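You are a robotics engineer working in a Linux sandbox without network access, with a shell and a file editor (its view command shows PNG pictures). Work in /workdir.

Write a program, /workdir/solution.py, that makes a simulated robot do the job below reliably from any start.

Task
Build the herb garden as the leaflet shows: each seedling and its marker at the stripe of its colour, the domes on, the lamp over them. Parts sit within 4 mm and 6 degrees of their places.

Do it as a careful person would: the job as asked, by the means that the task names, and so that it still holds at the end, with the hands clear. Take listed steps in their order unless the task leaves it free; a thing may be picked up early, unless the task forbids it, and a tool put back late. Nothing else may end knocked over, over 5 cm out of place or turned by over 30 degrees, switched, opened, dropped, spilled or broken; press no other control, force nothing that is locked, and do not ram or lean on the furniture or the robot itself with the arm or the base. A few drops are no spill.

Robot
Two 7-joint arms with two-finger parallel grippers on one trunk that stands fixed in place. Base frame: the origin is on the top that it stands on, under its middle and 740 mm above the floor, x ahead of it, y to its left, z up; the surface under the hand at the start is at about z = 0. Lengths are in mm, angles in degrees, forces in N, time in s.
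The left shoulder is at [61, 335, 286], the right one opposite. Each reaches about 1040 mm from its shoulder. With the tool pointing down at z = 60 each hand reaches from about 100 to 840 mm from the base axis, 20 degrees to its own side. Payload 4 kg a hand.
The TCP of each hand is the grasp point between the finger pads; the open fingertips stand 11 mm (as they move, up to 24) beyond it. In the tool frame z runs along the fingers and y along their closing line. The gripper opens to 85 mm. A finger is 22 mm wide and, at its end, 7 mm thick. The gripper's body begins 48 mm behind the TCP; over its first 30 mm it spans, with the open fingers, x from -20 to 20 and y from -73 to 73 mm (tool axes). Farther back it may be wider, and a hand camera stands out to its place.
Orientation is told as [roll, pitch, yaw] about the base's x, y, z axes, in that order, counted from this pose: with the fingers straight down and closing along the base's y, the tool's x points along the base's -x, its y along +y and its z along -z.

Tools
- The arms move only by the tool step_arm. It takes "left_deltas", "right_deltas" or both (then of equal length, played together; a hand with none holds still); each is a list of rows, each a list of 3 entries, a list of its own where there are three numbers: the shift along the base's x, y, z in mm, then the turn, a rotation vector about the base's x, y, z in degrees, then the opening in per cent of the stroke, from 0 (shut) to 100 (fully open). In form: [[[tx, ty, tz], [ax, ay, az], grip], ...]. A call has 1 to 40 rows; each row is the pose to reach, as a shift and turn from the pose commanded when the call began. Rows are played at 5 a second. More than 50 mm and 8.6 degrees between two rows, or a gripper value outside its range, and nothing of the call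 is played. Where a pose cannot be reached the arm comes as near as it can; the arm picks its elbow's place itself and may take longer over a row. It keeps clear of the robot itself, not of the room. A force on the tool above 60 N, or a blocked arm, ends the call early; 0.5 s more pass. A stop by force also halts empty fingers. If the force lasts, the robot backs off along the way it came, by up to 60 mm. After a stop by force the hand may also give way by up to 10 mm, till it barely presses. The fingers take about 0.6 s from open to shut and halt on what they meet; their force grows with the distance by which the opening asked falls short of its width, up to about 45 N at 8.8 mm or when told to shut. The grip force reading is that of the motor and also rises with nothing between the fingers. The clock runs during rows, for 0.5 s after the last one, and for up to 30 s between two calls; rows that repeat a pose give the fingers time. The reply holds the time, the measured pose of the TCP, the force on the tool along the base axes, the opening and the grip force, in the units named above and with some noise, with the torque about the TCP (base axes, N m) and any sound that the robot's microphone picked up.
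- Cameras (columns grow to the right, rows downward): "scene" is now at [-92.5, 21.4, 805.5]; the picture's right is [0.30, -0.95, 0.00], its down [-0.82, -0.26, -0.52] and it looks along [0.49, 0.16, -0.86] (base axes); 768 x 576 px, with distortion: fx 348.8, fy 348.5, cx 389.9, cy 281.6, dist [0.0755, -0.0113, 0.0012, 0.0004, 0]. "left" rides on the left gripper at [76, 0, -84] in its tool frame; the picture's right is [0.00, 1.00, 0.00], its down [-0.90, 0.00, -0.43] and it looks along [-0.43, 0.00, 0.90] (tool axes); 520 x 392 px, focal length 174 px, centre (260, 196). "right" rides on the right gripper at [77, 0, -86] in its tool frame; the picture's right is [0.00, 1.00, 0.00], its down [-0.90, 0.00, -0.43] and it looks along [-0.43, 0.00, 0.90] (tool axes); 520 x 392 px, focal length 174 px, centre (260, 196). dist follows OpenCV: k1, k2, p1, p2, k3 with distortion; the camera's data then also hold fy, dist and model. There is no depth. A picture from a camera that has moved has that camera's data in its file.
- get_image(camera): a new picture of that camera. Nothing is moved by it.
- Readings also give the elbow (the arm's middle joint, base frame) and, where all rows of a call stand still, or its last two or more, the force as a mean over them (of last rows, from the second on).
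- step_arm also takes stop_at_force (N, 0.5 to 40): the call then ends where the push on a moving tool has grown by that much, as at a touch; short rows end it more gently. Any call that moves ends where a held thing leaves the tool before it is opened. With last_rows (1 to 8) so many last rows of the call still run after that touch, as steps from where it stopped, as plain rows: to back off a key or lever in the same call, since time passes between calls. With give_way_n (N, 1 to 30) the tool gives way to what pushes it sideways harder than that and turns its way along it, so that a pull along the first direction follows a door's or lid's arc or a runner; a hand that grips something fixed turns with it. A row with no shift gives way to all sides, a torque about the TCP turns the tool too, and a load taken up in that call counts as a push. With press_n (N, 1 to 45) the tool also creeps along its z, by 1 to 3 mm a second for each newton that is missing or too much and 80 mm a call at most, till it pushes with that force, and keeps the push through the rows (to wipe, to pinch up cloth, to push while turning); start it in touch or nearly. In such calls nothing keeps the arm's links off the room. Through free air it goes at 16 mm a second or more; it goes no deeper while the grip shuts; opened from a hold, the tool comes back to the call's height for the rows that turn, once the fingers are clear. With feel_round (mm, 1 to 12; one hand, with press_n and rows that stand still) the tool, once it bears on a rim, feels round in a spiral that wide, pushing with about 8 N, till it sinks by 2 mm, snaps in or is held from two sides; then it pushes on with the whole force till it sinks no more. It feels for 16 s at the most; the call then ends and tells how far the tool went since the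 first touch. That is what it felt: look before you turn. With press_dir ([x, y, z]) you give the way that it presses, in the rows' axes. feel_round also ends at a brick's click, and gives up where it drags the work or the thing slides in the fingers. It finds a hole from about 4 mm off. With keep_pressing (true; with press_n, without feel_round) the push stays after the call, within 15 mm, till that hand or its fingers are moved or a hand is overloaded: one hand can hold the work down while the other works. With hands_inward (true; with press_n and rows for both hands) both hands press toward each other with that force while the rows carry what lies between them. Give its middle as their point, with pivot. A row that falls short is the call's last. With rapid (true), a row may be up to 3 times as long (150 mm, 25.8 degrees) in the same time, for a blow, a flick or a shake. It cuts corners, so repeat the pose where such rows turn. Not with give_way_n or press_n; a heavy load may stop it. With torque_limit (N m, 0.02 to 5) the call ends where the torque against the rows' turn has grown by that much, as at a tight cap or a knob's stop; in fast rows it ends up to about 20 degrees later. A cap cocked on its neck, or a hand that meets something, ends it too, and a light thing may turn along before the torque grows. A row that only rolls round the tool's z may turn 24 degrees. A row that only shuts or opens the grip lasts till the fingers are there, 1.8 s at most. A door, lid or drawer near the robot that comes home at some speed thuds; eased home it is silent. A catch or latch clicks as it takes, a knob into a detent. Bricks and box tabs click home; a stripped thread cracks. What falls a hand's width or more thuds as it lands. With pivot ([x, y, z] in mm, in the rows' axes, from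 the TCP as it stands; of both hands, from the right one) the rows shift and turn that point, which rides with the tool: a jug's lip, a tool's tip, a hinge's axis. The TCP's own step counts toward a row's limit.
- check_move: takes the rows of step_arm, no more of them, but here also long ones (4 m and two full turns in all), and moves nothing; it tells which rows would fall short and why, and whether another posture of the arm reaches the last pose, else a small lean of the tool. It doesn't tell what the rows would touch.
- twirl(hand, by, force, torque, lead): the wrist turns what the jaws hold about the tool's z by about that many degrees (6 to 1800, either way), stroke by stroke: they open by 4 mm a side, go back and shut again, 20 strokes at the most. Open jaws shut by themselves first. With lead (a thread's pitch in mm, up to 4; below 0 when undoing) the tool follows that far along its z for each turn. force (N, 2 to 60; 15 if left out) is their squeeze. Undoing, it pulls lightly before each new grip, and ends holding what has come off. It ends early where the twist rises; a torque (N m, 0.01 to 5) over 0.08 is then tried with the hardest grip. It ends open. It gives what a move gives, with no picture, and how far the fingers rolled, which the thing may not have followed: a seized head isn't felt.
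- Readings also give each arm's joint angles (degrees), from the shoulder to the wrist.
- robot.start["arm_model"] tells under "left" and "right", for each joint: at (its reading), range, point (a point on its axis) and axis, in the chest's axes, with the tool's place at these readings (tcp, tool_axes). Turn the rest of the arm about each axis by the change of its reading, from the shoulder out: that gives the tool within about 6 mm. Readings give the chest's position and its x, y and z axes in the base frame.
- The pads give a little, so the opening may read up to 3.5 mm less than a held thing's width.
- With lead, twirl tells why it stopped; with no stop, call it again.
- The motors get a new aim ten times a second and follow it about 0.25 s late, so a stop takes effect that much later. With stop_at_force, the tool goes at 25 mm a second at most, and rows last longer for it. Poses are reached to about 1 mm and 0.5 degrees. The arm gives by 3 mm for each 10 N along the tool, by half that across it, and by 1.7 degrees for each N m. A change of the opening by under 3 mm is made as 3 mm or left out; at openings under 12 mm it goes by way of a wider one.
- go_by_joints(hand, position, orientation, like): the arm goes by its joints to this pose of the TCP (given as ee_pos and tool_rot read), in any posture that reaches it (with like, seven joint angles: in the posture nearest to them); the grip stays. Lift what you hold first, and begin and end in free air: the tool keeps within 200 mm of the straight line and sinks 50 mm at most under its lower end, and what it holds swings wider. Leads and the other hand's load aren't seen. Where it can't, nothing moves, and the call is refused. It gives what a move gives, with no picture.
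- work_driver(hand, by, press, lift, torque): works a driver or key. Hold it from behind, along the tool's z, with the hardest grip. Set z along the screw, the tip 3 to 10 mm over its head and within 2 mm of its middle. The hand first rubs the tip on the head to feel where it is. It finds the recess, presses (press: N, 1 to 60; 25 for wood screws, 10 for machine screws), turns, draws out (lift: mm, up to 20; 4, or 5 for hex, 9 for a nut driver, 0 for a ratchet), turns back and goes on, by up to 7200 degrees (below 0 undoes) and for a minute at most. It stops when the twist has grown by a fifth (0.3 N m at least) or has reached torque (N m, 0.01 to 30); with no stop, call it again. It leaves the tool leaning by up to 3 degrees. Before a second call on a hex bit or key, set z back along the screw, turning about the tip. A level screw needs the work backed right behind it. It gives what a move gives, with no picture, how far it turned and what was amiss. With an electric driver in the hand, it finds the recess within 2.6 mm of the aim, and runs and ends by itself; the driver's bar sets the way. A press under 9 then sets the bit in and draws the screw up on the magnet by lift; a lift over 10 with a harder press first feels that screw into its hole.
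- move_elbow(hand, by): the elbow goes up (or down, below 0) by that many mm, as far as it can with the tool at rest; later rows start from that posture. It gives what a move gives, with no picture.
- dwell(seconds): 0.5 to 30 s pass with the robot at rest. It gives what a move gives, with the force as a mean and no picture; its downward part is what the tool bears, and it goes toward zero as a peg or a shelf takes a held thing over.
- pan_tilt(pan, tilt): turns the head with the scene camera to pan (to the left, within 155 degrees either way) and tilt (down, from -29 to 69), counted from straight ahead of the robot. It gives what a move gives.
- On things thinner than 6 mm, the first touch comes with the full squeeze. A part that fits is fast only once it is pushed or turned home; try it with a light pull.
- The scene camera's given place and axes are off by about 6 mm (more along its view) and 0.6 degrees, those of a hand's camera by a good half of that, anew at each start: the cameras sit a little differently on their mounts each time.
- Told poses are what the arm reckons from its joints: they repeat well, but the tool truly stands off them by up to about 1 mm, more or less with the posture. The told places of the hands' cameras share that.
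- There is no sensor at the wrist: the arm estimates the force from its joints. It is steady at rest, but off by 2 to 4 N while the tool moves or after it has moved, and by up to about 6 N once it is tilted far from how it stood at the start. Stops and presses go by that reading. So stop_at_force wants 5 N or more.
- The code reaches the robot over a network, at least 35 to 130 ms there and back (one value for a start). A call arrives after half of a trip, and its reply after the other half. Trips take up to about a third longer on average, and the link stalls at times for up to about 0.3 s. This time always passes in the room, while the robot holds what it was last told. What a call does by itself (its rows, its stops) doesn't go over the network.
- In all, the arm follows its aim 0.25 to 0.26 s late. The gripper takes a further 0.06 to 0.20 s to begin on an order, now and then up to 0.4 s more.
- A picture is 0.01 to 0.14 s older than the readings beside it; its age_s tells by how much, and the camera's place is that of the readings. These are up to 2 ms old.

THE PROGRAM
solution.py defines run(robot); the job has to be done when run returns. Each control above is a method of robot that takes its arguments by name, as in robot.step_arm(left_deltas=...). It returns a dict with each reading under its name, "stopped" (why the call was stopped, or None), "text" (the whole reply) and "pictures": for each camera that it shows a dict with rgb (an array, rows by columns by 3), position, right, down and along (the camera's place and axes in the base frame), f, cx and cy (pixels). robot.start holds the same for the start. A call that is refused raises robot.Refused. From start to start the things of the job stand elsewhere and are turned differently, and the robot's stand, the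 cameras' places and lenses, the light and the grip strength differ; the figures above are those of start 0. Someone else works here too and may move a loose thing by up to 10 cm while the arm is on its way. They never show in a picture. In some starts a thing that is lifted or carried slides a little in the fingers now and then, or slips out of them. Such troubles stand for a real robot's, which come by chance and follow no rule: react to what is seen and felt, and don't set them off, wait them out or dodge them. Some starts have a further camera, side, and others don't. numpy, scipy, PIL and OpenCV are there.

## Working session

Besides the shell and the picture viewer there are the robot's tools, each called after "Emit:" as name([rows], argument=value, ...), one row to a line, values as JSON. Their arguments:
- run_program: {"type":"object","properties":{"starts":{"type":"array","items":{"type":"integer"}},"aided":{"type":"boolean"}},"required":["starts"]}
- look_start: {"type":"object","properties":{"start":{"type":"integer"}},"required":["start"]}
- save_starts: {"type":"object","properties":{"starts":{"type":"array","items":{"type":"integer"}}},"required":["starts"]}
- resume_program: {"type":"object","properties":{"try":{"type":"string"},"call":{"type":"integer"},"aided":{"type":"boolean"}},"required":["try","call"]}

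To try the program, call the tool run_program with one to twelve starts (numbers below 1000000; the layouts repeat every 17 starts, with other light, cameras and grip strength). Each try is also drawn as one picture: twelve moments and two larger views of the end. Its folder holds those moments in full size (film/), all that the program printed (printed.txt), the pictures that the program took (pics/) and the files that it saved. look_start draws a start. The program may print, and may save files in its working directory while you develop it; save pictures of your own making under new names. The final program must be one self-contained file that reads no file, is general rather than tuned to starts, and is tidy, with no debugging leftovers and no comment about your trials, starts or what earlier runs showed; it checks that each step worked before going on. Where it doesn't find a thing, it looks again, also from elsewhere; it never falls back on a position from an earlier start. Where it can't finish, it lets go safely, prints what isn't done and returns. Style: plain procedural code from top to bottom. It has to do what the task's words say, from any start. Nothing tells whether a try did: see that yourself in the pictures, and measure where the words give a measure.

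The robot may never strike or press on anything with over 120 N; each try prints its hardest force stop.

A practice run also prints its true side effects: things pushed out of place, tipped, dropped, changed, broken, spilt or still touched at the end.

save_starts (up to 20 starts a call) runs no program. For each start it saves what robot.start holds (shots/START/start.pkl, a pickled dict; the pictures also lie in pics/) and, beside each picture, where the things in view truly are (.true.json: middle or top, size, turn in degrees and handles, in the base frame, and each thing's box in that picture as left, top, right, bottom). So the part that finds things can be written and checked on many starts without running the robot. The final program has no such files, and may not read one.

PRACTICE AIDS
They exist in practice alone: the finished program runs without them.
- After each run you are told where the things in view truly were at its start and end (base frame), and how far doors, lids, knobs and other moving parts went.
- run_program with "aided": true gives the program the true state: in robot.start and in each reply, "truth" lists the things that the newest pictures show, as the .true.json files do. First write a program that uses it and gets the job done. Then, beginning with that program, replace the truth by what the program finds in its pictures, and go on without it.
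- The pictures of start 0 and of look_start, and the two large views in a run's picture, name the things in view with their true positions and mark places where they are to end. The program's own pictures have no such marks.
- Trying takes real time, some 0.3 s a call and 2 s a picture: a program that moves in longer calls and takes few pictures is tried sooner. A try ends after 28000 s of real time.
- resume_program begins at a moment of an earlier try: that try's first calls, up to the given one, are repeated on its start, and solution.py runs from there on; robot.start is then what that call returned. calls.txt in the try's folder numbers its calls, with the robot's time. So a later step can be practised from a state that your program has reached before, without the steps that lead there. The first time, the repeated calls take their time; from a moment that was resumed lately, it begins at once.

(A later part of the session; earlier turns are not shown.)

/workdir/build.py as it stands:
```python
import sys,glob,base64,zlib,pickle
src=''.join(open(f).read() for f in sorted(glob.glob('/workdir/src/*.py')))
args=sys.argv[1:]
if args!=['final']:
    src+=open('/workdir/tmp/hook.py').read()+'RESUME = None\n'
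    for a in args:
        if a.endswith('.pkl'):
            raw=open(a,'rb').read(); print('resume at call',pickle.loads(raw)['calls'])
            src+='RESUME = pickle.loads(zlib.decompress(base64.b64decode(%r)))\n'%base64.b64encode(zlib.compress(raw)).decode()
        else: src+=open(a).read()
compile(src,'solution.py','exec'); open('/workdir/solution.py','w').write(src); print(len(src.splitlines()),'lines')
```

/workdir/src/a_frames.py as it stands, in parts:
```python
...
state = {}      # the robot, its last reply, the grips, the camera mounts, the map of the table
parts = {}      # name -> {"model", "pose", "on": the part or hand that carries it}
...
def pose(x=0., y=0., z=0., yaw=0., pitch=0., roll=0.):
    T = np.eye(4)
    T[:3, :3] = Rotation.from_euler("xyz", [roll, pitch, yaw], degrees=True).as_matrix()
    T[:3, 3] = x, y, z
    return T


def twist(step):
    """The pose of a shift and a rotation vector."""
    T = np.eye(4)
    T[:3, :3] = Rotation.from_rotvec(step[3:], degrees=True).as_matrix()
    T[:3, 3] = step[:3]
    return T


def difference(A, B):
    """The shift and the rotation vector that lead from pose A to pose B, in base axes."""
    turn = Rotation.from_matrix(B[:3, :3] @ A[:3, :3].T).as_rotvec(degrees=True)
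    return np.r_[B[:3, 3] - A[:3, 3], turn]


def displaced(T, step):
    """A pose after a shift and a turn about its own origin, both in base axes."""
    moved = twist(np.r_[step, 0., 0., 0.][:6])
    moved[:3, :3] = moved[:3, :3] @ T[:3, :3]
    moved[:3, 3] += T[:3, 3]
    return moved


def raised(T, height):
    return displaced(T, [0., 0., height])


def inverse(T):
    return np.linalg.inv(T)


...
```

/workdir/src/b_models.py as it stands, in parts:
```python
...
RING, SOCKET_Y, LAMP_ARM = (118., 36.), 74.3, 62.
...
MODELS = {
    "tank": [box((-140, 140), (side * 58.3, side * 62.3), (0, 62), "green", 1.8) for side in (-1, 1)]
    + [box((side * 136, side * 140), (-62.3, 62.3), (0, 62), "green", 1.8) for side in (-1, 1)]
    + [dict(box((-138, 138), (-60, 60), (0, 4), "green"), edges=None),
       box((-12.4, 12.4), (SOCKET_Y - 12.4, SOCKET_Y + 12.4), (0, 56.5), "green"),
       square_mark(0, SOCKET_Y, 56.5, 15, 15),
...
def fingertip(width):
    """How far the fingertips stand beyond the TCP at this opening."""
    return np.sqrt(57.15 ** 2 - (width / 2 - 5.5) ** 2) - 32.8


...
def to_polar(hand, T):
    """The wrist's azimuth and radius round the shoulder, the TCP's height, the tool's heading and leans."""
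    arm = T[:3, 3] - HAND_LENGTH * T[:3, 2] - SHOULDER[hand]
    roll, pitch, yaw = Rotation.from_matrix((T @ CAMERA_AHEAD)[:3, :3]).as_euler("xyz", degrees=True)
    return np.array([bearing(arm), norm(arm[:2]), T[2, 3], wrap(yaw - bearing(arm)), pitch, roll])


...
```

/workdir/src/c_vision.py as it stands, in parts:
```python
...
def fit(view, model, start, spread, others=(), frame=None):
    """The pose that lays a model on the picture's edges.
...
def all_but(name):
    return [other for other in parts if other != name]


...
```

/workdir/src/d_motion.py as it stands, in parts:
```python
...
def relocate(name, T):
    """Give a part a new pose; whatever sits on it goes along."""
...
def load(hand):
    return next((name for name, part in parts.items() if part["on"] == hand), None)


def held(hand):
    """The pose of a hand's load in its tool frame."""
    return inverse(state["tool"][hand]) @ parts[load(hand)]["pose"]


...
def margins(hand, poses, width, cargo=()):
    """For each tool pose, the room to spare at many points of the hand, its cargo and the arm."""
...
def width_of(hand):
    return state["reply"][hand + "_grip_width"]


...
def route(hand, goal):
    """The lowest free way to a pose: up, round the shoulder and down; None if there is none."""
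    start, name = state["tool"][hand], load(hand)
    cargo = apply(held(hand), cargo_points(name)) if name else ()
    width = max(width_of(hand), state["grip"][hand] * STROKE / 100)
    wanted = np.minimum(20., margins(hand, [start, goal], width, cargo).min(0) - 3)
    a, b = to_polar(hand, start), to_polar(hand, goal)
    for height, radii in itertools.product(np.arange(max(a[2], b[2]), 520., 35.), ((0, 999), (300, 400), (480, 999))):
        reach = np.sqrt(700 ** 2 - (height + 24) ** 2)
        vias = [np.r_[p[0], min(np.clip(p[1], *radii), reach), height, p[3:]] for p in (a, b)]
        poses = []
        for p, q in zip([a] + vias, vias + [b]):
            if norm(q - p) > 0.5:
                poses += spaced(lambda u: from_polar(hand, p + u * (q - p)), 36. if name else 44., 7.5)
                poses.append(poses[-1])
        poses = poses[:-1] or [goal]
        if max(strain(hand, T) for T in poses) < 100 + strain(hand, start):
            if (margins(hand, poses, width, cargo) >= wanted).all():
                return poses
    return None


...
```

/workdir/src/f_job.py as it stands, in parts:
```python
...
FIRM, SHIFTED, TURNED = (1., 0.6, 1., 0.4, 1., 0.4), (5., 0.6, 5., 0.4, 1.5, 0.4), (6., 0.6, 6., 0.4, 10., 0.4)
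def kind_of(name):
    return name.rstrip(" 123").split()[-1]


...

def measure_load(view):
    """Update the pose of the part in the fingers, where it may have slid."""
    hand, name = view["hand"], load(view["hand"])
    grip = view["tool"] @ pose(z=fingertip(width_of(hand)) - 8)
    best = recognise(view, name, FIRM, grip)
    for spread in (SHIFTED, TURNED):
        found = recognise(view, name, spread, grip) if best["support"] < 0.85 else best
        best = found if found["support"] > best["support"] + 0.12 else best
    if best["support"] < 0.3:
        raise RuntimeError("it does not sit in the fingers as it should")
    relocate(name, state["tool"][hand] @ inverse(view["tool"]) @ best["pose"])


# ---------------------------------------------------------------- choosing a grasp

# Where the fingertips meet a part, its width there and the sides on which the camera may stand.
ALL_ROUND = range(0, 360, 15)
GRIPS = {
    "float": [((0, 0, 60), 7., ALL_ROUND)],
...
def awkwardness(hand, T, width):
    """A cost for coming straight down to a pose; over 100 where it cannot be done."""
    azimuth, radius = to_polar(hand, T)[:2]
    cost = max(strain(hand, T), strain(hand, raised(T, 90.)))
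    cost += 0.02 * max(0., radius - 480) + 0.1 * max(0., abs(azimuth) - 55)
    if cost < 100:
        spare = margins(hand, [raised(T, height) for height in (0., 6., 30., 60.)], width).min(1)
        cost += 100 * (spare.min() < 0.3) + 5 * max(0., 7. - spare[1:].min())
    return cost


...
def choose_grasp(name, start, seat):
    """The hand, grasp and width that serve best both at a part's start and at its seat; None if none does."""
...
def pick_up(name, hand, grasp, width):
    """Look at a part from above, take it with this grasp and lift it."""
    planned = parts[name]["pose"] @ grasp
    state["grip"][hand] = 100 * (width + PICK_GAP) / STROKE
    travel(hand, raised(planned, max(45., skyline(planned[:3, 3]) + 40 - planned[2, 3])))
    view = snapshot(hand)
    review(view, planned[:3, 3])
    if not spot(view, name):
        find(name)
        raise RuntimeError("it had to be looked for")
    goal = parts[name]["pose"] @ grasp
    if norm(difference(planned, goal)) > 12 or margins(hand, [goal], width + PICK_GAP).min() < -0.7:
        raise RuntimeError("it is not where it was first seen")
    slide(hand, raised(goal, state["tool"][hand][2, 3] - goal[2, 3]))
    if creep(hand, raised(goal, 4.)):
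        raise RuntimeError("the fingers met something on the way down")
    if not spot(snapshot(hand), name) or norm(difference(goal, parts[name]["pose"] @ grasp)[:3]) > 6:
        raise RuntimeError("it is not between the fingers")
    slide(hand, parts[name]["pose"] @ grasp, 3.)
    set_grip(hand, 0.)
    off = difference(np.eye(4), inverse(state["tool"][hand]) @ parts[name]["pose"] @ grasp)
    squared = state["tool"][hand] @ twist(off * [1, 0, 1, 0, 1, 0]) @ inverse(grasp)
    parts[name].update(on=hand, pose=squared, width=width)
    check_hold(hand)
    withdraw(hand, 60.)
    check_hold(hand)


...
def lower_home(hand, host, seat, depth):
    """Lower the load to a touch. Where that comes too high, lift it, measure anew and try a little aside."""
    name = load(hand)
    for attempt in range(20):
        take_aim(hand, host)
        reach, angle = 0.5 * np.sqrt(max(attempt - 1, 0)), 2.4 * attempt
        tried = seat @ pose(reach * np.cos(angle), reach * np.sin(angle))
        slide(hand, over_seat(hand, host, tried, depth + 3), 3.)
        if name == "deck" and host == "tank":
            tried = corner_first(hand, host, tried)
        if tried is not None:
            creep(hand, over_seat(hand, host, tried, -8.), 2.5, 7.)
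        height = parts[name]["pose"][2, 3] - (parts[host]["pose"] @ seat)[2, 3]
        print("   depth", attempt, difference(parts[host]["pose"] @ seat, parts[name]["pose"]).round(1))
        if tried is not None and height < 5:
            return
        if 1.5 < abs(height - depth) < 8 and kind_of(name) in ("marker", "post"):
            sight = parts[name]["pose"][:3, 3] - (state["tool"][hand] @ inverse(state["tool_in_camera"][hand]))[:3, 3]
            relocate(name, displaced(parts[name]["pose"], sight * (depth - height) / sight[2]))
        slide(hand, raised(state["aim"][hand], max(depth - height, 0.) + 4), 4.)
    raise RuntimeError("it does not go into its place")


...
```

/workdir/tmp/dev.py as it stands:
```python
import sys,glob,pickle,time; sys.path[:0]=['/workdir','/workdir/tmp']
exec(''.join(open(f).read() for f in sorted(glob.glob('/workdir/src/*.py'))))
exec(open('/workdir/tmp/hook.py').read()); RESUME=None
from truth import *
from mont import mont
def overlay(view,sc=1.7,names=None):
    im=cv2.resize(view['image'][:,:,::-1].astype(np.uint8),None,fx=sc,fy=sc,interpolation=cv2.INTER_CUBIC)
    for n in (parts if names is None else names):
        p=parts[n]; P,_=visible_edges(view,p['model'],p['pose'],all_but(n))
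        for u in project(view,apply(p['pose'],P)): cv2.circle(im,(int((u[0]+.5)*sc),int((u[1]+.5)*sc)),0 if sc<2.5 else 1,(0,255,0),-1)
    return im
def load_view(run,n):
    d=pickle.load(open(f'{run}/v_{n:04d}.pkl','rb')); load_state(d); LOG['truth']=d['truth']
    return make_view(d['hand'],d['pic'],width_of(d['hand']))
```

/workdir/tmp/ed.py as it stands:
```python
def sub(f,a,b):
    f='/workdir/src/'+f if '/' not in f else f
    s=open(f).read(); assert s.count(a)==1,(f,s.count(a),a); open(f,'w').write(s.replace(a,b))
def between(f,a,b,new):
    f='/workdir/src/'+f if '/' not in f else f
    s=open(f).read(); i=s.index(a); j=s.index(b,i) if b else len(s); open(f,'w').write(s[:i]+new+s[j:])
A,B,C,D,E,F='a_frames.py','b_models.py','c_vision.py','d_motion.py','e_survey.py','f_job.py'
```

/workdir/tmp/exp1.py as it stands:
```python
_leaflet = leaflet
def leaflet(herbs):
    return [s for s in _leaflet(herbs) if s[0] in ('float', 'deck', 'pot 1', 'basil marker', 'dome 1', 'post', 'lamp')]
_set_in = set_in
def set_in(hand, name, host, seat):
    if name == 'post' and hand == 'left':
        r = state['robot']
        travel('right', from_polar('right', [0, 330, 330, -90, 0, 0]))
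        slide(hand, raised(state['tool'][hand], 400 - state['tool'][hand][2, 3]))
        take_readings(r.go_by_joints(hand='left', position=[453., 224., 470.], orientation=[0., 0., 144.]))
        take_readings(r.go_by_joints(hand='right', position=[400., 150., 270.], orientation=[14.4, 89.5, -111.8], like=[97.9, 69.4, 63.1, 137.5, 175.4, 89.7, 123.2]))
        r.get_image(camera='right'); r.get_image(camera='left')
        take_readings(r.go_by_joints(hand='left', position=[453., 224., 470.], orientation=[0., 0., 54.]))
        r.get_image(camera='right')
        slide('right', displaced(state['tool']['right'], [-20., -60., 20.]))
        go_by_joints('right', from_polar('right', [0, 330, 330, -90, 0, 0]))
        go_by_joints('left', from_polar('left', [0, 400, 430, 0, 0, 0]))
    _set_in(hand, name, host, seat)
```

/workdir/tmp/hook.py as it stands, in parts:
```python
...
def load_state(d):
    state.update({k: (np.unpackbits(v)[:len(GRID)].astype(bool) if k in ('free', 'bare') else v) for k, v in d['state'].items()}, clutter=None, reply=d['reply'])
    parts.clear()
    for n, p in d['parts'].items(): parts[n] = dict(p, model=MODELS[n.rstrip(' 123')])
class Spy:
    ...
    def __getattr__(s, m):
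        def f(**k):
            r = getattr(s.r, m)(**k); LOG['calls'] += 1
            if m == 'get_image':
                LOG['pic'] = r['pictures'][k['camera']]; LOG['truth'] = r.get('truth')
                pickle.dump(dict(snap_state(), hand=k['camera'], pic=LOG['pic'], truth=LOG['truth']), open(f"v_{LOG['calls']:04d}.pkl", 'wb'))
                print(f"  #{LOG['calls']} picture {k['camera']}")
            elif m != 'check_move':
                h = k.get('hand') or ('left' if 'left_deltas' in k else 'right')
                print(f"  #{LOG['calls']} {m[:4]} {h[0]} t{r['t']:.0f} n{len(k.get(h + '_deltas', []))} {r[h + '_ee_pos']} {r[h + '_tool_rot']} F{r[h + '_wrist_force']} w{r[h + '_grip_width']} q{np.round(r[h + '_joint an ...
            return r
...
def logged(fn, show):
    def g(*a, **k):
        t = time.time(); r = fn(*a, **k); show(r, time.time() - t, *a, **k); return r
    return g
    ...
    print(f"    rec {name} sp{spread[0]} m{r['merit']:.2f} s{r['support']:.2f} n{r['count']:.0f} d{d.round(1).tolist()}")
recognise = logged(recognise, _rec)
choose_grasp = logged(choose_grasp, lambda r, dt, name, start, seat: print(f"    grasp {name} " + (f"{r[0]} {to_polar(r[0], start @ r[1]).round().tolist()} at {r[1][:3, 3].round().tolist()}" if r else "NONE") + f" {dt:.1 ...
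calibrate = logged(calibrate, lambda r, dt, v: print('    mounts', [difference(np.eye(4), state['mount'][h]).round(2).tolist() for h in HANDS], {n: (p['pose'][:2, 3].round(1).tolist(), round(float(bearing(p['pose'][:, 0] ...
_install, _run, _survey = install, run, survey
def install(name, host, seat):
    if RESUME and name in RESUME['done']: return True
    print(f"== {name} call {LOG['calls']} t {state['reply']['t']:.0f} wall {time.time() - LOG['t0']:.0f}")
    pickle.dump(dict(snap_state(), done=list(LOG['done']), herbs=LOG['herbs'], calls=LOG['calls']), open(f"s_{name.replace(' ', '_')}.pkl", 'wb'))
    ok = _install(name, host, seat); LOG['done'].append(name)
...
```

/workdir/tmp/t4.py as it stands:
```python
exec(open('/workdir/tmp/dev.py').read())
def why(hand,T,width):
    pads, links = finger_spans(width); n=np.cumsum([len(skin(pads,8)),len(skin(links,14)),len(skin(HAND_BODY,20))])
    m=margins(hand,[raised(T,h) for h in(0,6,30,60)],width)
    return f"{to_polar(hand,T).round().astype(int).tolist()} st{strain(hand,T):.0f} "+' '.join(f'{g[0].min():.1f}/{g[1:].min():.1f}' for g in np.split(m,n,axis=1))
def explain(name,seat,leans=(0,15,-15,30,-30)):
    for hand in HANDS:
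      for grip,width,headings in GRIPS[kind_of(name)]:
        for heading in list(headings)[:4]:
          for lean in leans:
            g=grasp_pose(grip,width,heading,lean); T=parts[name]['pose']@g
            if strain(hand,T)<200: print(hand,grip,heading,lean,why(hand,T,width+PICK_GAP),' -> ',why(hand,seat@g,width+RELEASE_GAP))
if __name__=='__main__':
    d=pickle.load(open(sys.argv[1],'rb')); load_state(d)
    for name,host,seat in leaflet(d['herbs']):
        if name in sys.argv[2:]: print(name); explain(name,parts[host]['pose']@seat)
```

View /workdir/tmp/a.png

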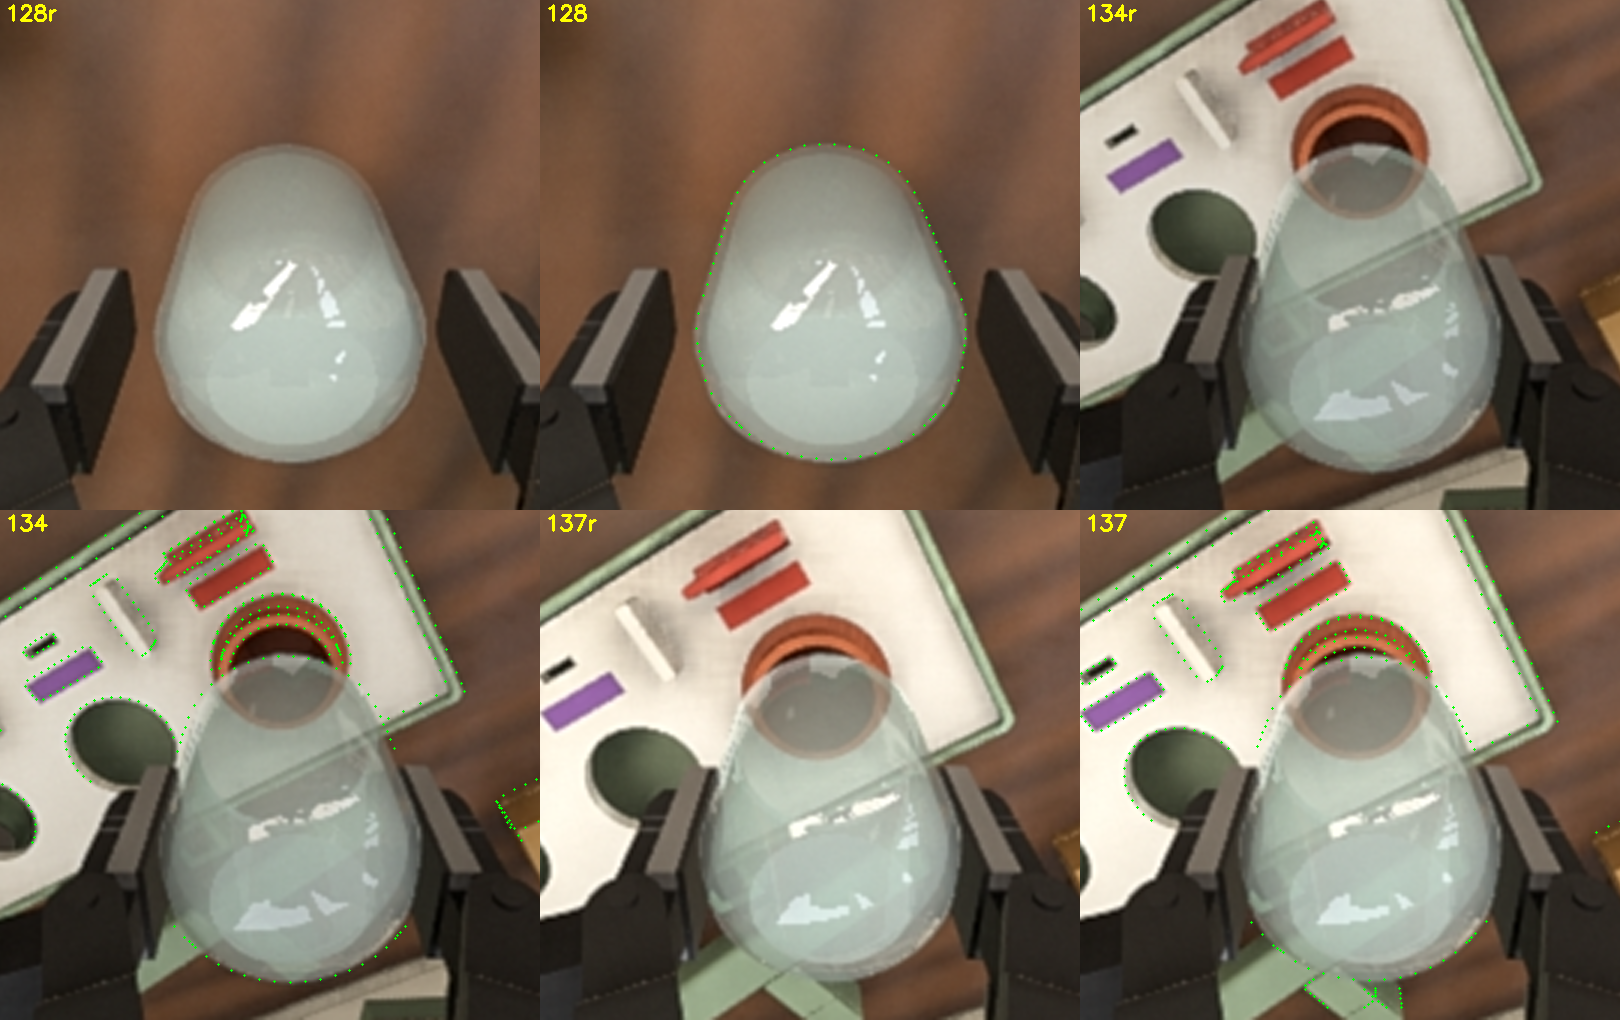

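```bash
cd /workdir && grep -E "n2 .* w" runs/011_start21/printed.txt | awk '{for(i=1;i<=NF;i++) if($i ~ /^w[0-9]/) printf "%s ", $i}' | cut -c1-400; echo; cat > tmp/t6.py <<'EOF'
exec(open('/workdir/tmp/t4.py').read().split("if __name__")[0])
v=load_view('runs/014_start21',134); anchor=held('right'); print(anchor[:3,3])
for n in (134,137,141,209):
  for k,kx in ((1,1),(.95,1),(.93,1),(.917,1),(.93,1.02),(.917,1.03)):
    v=load_view('runs/014_start21',n); T=v['tool']@anchor; S=inverse(anchor)@np.diag([kx,k,1,1])@anchor
    out=[]
    for sp in (FIRM,SHIFTED,TURNED):
        r=fit(v,MODELS['dome'],T@S,sp,[],v['tool']@pose(z=12))
        out.append(f"{r['support']:.2f} {difference(anchor,inverse(v['tool'])@r['pose']@inverse(S)).round(1)[[0,1,2,4]]}")
    print(n,k,kx,*out)
d=pickle.load(open('runs/014_start18/s_float.pkl','rb')); load_state(d)
hand,grasp,width=choose_grasp('float',parts['float']['pose'],parts['tank']['pose']@pose(*RING,8))
goal=raised(parts['float']['pose']@grasp,45); state['grip'][hand]=100*23/85
for w in (23,85):
    for h in range(0,260,40): print(w,h,why(hand,raised(goal,h),w))
EOF
python3 tmp/t6.py
```

```text
w22.9 w6.8 w6.8 w16.7 w22.4 w5.9 w5.9 w5.9 w16.1 w63.6 w43.6 w56.8 w62.7 w43.1 w43.1 w57.6 w63.1 w44.0 w44.0 w57.2 w53.9 w37.6 w48.4 w54.3 w37.6 w48.4 w54.3 w37.6 w48.4 w19.6 w4.0 w4.0 w4.0 w4.0 w4.0 w4.0 w4.0 w4.0 w4.0 w4.0 w4.0 w4.0 w4.0 w4.0 w4.0 w4.0 w4.0 w4.0 w4.0 w4.0 w4.0 w4.0 w4.0 w4.0 w4.0 w4.0 w4.0 w4.0 w4.0 

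[ 3.25882690e-01 -2.84217094e-14  4.23657372e+01]
134 1 1 0.60 [-0.1 -0.6  0.8 -0.3] 0.52 [-0.3 -0.6  1.1 -0.1] 0.62 [-0.5 -0.5  0.3 -2.7]
134 0.95 1 1.00 [ 0.6 -0.1  0.1  0.2] 1.00 [ 0.6 -0.1  0.   0. ] 1.00 [0.9 0.  0.8 2.9]
134 0.93 1 1.00 [ 0.7 -0.1  0.   0.3] 1.00 [ 0.7 -0.1 -0.1  0.1] 1.00 [ 0.9 -0.   0.6  2.5]
134 0.917 1 1.00 [ 0.8 -0.  -0.1  0.3] 1.00 [ 0.8  0.  -0.2  0.1] 1.00 [1.  0.  0.4 2.1]
134 0.93 1.02 0.94 [ 0.7 -0.4  0.2  0.3] 0.98 [ 3.5 -0.4 -1.8  0.4] 0.99 [ 4.6 -0.3 -1.4  4. ]
134 0.917 1.03 0.91 [ 0.4  0.5  0.6 -0. ] 0.95 [ 6.4 -0.5 -3.7  0.6] 0.99 [ 6.8 -0.4 -2.9  4.1]
137 1 1 0.60 [-0.7 -0.5  1.2 -0.5] 0.77 [-3.8  0.1  3.5 -0.3] 0.77 [-3.8  0.   3.  -1.8]
137 0.95 1 0.91 [ 0.6 -0.1  0.1  0.2] 0.91 [ 0.6 -0.1  0.   0.1] 0.73 [-1.4  0.1  3.5 -5.7]
137 0.93 1 0.91 [ 0.7 -0.2 -0.   0.3] 0.91 [ 0.7 -0.2 -0.1  0.2] 0.93 [-1.3  0.1  3.7 -5.1]
137 0.917 1 0.79 [ 0.7 -0.1  0.   0.3] 0.93 [-1.2  0.1  5.6 -0.4] 0.99 [-1.2  0.   3.3 -5.6]
137 0.93 1.02 0.90 [ 0.6 -0.4  0.2  0.2] 0.88 [ 3.3 -0.5 -1.6  0.4] 0.88 [ 4.1 -0.4 -1.7  1.9]
137 0.917 1.03 0.87 [0.6 0.6 0.6 0.1] 0.90 [ 5.7 -0.5 -3.3  0.6] 0.90 [ 6.3 -0.5 -3.1  2.4]
141 1 1 0.66 [-1.3 -0.3  1.6 -0.9] 0.78 [-4.8  0.1  4.2 -0.4] 0.73 [-4.9  0.1  3.4 -2.7]
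141 0.95 1 0.89 [-0.6 -0.1  0.7 -0.3] 0.85 [-0.7 -0.1  1.   0.1] 0.89 [-0.9  0.4 -0.8 -5.8]
141 0.93 1 0.89 [-0.5 -0.2  0.6 -0.2] 0.89 [-0.5 -0.2  0.8  0.2] 0.89 [-0.8  0.4 -0.8 -5.3]
141 0.917 1 0.76 [-0.4 -0.1  0.6 -0.2] 0.82 [-0.5 -0.1  0.8  0.1] 0.86 [-0.8  0.2 -0.4 -4.6]
141 0.93 1.02 0.89 [ 0.5 -0.4  0.2  0.2] 0.89 [ 2.2 -0.4 -0.9  0.2] 0.88 [ 3.4 -0.4 -1.5  1.1]
141 0.917 1.03 0.80 [ 0.6 -0.3  0.   0.3] 0.90 [ 4.7 -0.5 -2.7  0.4] 0.82 [ 5.  -0.4 -2.1  2.8]
209 1 1 0.55 [-1.3 -0.5  1.4 -0.9] 0.75 [-4.7  0.2  4.  -0.4] 0.71 [-4.9  0.2  3.3 -2.5]
209 0.95 1 0.84 [-0.8 -0.2  0.8 -0.5] 0.83 [-0.9 -0.2  1.1  0.1] 0.89 [-1.1 -0.3  1.  -0.6]
209 0.93 1 0.81 [-0.7 -0.2  0.6 -0.4] 0.84 [-0.8 -0.1  1.1  0. ] 0.88 [-3.  -0.1  5.1 -5.9]
209 0.917 1 0.81 [-0.6 -0.1  0.7 -0.4] 0.92 [-3.1 -0.1  7.5 -0.4] 0.98 [-3.  -0.2  5.  -5.9]
209 0.93 1.02 0.80 [ 0.4 -0.4  0.1  0.1] 0.84 [ 1.9 -0.4 -0.9  0.2] 0.79 [ 3.7 -0.4 -1.3  2.9]
209 0.917 1.03 0.85 [0.6 0.8 0.7 0. ] 0.85 [ 1.   0.8  0.3 -0. ] 0.79 [ 5.9 -0.4 -2.6  3.5]
    grasp float left [-4.0, 487.0, 87.0, -40.0, 15.0, 0.0] at [2.0, -1.0, 86.0] 0.4s
23 0 [-4, 487, 132, -40, 15, 0] st0 28.1/28.1 22.0/21.8 11.4/15.6 23.4/25.0
23 40 [-4, 487, 172, -40, 15, 0] st0 28.1/28.1 22.0/21.6 28.3/28.3 59.0/65.0
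23 80 [-4, 487, 212, -40, 15, 0] st0 28.1/28.1 21.7/21.6 39.3/39.4 99.0/105.0
23 120 [-4, 487, 252, -40, 15, 0] st0 35.0/39.6 21.8/22.0 52.7/58.7 138.6/138.6
23 160 [-4, 487, 292, -40, 15, 0] st0 61.0/61.0 49.6/55.6 92.7/98.7 138.6/138.6
23 200 [-4, 487, 332, -40, 15, 0] st0 73.2/79.2 89.6/95.6 124.4/124.4 138.6/138.6
23 240 [-4, 487, 372, -40, 15, 0] st0 113.2/119.2 129.6/135.6 124.4/124.4 138.6/138.6
85 0 [-4, 487, 132, -40, 15, 0] st0 22.5/22.4 19.2/10.8 11.4/15.6 23.4/25.0
85 40 [-4, 487, 172, -40, 15, 0] st0 22.4/22.4 16.4/10.0 28.3/28.3 59.0/65.0
85 80 [-4, 487, 212, -40, 15, 0] st0 22.4/22.4 10.3/10.0 39.3/39.4 99.0/105.0
85 120 [-4, 487, 252, -40, 15, 0] st0 30.5/30.1 10.7/12.6 52.7/58.7 138.6/138.6
85 160 [-4, 487, 292, -40, 15, 0] st0 30.4/30.4 31.8/37.8 92.7/98.7 138.6/138.6
85 200 [-4, 487, 332, -40, 15, 0] st0 55.1/61.1 71.8/77.8 124.4/124.4 138.6/138.6
85 240 [-4, 487, 372, -40, 15, 0] st0 95.1/101.1 111.8/117.8 124.4/124.4 138.6/138.6
```

```bash
cd /workdir && python3 - <<'EOF'
exec(open('tmp/ed.py').read())
between(F,'def measure_load(','# ---------------------------------------------------------------- choosing','''def measure_load(view):
    """Update the pose of the part in the fingers, where it may have slid; thin cups are squeezed there."""
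    hand, name = view["hand"], load(view["hand"])
    part, grip = parts[name], view["tool"] @ pose(z=fingertip(width_of(hand)) - 8)
    narrowing = (width_of(hand) + 0.7) / part["width"] if kind_of(name) in ("pot", "dome") else 1.
    squeeze = inverse(part["hold"]) @ np.diag([1., narrowing, 1., 1.]) @ part["hold"]
    start, best = view["tool"] @ part["hold"] @ squeeze, None
    for spread in (FIRM, SHIFTED, TURNED):
        found = fit(view, part["model"], start, spread, all_but(name), grip)
        found["hold"] = inverse(view["tool"]) @ found["pose"] @ inverse(squeeze)
        if best is None or (best["support"] < 0.75 and found["support"] > best["support"] + 0.15):
            part["hold"], best = part["hold"] if best is None else found["hold"], found
    if best["support"] < 0.3:
        raise RuntimeError("it does not sit in the fingers as it should")
    relocate(name, state["tool"][hand] @ best["hold"])


''')
sub(F,'''    squared = state["tool"][hand] @ twist(off * [1, 0, 1, 0, 1, 0]) @ inverse(grasp)
    parts[name].update(on=hand, pose=squared, width=width)
''','''    hold = twist(off * [1, 0, 1, 0, 1, 0]) @ inverse(grasp)
    parts[name].update(on=hand, pose=state["tool"][hand] @ hold, hold=hold, width=width)
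''')
sub(F,'''            relocate(name, displaced(parts[name]["pose"], sight * (depth - height) / sight[2]))
''','''            relocate(name, displaced(parts[name]["pose"], sight * (depth - height) / sight[2]))
            parts[name]["hold"] = held(hand)
''')
sub(F,'for height in (0., 6., 30., 60.)]','for height in (0., 6., 35., 90., 150.)]')
sub(F,'for attempt in range(20):','for attempt in range(10):')
sub(D,'''    wanted = np.minimum(20., margins(hand, [start, goal], width, cargo).min(0) - 3)
    a, b = to_polar(hand, start), to_polar(hand, goal)
''','''    given = margins(hand, [start, goal], width, cargo).min(0) - 3
    a, b, best, most = to_polar(hand, start), to_polar(hand, goal), None, 0.
''')
sub(D,'''            if (margins(hand, poses, width, cargo) >= wanted).all():
                return poses
    return None
''','''            spare = margins(hand, poses, width, cargo).min(0)
            tightest = spare[spare < given].min(initial=20.)
            if tightest > most + 2:
                best, most = poses, tightest
            if most >= 18:
                break
    return best
''')
s=open('tmp/hook.py').read()
s=s.replace("recognise = logged(recognise, _rec)","""recognise = logged(recognise, _rec)
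def measure_load(view, f=measure_load):
    h = view['hand']; n = load(h); a = parts[n]['hold']; sup = []
    def spy(*k, f=fit):
        r = f(*k); sup.append(round(r['support'], 2)); return r
    g = globals(); keep = g['fit']; g['fit'] = spy
    try: f(view)
    finally: g['fit'] = keep; print(f"    held {n} {np.array(sup).tolist()} d{difference(a, held(h)).round(1).tolist()}" + (' SLID' if parts[n]['hold'] is not a else ''))""")
s=s.replace("{r['stopped'] or ''}","{(r['stopped'] or '')[:75]}")
open('tmp/hook.py','w').write(s)
EOF
python3 build.py runs/014_start21/s_dome_1.pkl tmp/exp1.py
```

```text
resume at call 123
1565 lines
```

Emit:
resume_program(try="014_start21", call=123, aided=true)

```text
start 21: the program ran to its end; ended at 335 s after 53 calls; force stops 0; side effects: hg dome0 is still touched; picture: runs/015_start21/film.png
truly, at the start (base frame, mm): herb garden tank middle [327.0, -23.0, 31.0], turned -90.0 degrees; water level float middle [159.0, 59.0, 37.0], turned -168.0 degrees; planting deck middle [301.0, 350.0, 11.0], turned 109.0 degrees; wick pot middle [184.0, -118.0, 26.0], turned -97.0 degrees; basil seedling middle [371.0, -363.0, 40.0], turned 142.0 degrees; basil marker middle [511.0, 150.0, 33.0], turned -88.0 degrees; seedling dome middle [490.0, -263.0, 30.0], turned -100.0 degrees; wick pot middle [270.0, -287.0, 26.0], turned -116.0 degrees; thyme seedling middle [287.0, -550.0, 40.0], turned 92.0 degrees; thyme marker middle [507.0, 254.0, 33.0], turned -88.0 degrees; seedling dome middle [651.0, -350.0, 30.0], turned 3.0 degrees; wick pot middle [306.0, -461.0, 26.0], turned 48.0 degrees; chives seedling middle [389.0, -211.0, 40.0], turned 180.0 degrees; chives marker middle [509.0, 202.0, 33.0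], turned -88.0 degrees; seedling dome middle [594.0, -457.0, 30.0], turned -10.0 degrees; lamp post middle [505.0, 304.0, 101.0], turned -88.0 degrees
truly, at the end (base frame, mm): herb garden tank middle [327.0, -22.0, 31.0], turned -90.0 degrees; water level float middle [350.0, -141.0, 45.0], turned 153.0 degrees; planting deck middle [316.0, -21.0, 63.0], turned -90.0 degrees; wick pot middle [184.0, -118.0, 26.0], turned -97.0 degrees; basil seedling middle [371.0, -363.0, 40.0], turned 142.0 degrees; basil marker middle [273.0, 59.0, 61.0], turned -90.0 degrees; seedling dome middle [328.0, 57.0, 139.0], turned -48.0 degrees; wick pot middle [327.0, 60.0, 46.0], turned -84.0 degrees; thyme marker middle [507.0, 254.0, 33.0], turned -88.0 degrees; seedling dome middle [651.0, -350.0, 30.0], turned 3.0 degrees; wick pot middle [306.0, -461.0, 26.0], turned 48.0 degrees; chives seedling middle [389.0, -211.0, 40.0], turned 180.0 degrees; chives marker middle [509.0, 202.0, 33.0], turned -88.0 degrees; seedling dome middle [594.0, -457.0, 30.0], turned -10.0 degrees; lamp post middle [505.0, 304.0, 101.0], turned -88.0 degrees; grow lamp head middle [493.0, -48.0, 13.0], turned -78.0 degrees
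 0.0, -0.0, 0.0]
  #162 step r t305 n1 [328.3, 57.7, 150.0] [0.0, 0.0, -29.9] F[0.0, 0.8, 1.2] w52.4 q[45, 32, -16, 95, 10, 54, 86] 
  #163 step r t309 n22 [328.6, 58.1, 113.6] [0.0, -0.1, -29.9] F[-0.3, 0.3, 4.1] w52.4 q[45, 36, -15, 97, 12, 49, 85] stopped in row 17 (right hand): the force on the tool changed by as much as
   depth 6 [-0.6 -0.1 10.6  0.   0.   0. ]
  #164 step r t311 n10 [328.1, 57.6, 151.0] [0.0, 0.0, -29.9] F[-0.5, 0.0, -0.3] w52.4 q[45, 32, -16, 95, 11, 54, 86] 
  #165 picture right
    held dome 1 [0.81, 0.81, 0.81] d[0.6, -0.2, -0.1, -0.0, 0.2, 0.0]
    rec deck sp3.0 m0.89 s0.89 n284 d[-0.1, -0.3, 0.1, -0.0, 0.0, 0.0]
  #166 step r t313 n1 [329.4, 57.3, 150.0] [0.0, 0.0, -29.9] F[-0.1, -0.1, 0.2] w52.4 q[44, 32, -16, 95, 11, 54, 86] 
  #167 step r t317 n22 [329.7, 57.4, 113.4] [0.0, 0.0, -29.9] F[-0.8, -1.2, 3.8] w52.4 q[45, 36, -16, 97, 12, 49, 84] stopped in row 17 (right hand): the force on the tool changed by as much as
   depth 7 [ 0.7 -0.5 10.3  0.   0.   0. ]
  #168 step r t319 n10 [329.7, 57.3, 151.9] [0.0, 0.0, -29.9] F[-0.2, 0.0, 0.1] w51.9 q[44, 32, -17, 94, 11, 55, 85] 
  #169 picture right
    held dome 1 [0.88, 0.88, 0.87] d[0.6, -0.1, -0.2, 0.0, 0.3, 0.0]
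    rec deck sp3.0 m0.90 s0.90 n287 d[0.1, 0.0, 0.4, -0.0, -0.0, -0.0]
  #170 step r t320 n1 [329.0, 58.8, 149.9] [0.2, -0.4, -30.2] F[-0.1, -0.1, 1.9] w51.9 q[45, 33, -16, 95, 11, 54, 84] 
  #171 step r t324 n22 [328.4, 59.0, 112.9] [0.1, -0.3, -30.2] F[0.9, 0.0, 2.1] w54.8 q[45, 36, -16, 97, 13, 49, 83] stopped in row 18 (right hand): the force on the tool changed by as much as
   depth 8 [-0.5  1.1  9.5  0.  -0.2 -0.2]
  #172 step r t327 n10 [328.4, 58.7, 152.0] [0.1, -0.3, -30.2] F[-0.7, -0.2, -0.5] w55.2 q[44, 32, -17, 94, 12, 55, 84] 
  #173 picture right
    held dome 1 [0.87, 0.86, 0.77] d[0.8, -0.3, -1.1, 0.1, 0.5, -0.0]
    rec deck sp3.0 m0.88 s0.88 n283 d[-0.1, 0.1, -0.1, 0.0, -0.0, 0.0]
  #174 step r t328 n2 [328.0, 56.7, 149.4] [0.1, -0.3, -29.7] F[0.0, 0.9, 0.8] w55.2 q[44, 32, -17, 95, 12, 54, 85] 
  #175 step r t332 n23 [329.4, 56.9, 112.8] [0.1, -0.3, -29.7] F[-0.2, 0.7, 3.8] w55.2 q[44, 36, -17, 97, 13, 49, 84] stopped in row 17 (right hand): the force on the tool changed by as much as
   depth 9 [ 0.4 -1.1 10.4  0.   0.   0.2]
  #176 step r t335 n10 [329.0, 56.5, 150.5] [0.1, -0.3, -29.7] F[0.2, 0.4, 0.4] w55.2 q[43, 33, -18, 95, 12, 54, 84] 
dome 1: it does not go into its place
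Not done: the dome 1 and all steps after it.
== end t 335 wall 595
```

```bash
cd /workdir; for r in runs/015*; do echo $r; grep -E "^==|depth|seated|grasp|held|^[a-zA-Z]" $r/printed.txt | cut -c1-150 | head -50; done
```

```text
runs/015_start21
== dome 1 call 123 t 233 wall 352
    grasp dome 1 right [9.0, 435.0, 41.0, 90.0, 0.0, -0.0] at [0.0, 0.0, 42.0] 0.2s
    held dome 1 [1.0, 1.0, 1.0] d[0.5, -0.1, -0.1, -0.0, 0.2, 0.0]
    held dome 1 [0.85, 0.85, 0.8] d[0.5, -0.1, -0.0, -0.0, 0.2, 0.0]
   depth 0 [ 0.6  0.3 10.   0.1 -0.   0. ]
    held dome 1 [0.87, 0.87, 0.82] d[0.5, -0.1, -0.1, -0.0, 0.2, 0.0]
   depth 1 [ 0.   0.6 10.2  0.1 -0.1  0. ]
    held dome 1 [0.85, 0.87, 0.85] d[0.5, -0.2, -0.1, -0.0, 0.2, 0.0]
   depth 2 [ 0.6 -0.8 10.1 -0.5 -0.  -0. ]
    held dome 1 [0.84, 0.84, 0.79] d[0.8, -0.2, -0.3, -0.0, 0.4, 0.0]
   depth 3 [-0.8  0.9 10.4  0.1  0.1  0. ]
    held dome 1 [0.78, 0.79, 0.83] d[0.6, -0.2, -0.2, -0.0, 0.3, 0.0]
   depth 4 [ 0.6 -0.8 10.5  0.1 -0.  -0. ]
    held dome 1 [0.84, 0.79, 0.8] d[0.6, -0.1, -0.2, 0.0, 0.2, -0.0]
   depth 5 [ 0.4  0.9 10.1  0.   0.1  0.1]
    held dome 1 [0.83, 0.83, 0.82] d[0.7, -0.2, -0.2, -0.0, 0.3, 0.0]
   depth 6 [-0.6 -0.1 10.6  0.   0.   0. ]
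    held dome 1 [0.81, 0.81, 0.81] d[0.6, -0.2, -0.1, -0.0, 0.2, 0.0]
   depth 7 [ 0.7 -0.5 10.3  0.   0.   0. ]
    held dome 1 [0.88, 0.88, 0.87] d[0.6, -0.1, -0.2, 0.0, 0.3, 0.0]
   depth 8 [-0.5  1.1  9.5  0.  -0.2 -0.2]
    held dome 1 [0.87, 0.86, 0.77] d[0.8, -0.3, -1.1, 0.1, 0.5, -0.0]
   depth 9 [ 0.4 -1.1 10.4  0.   0.   0.2]
dome 1: it does not go into its place
Not done: the dome 1 and all steps after it.
== end t 335 wall 595
```

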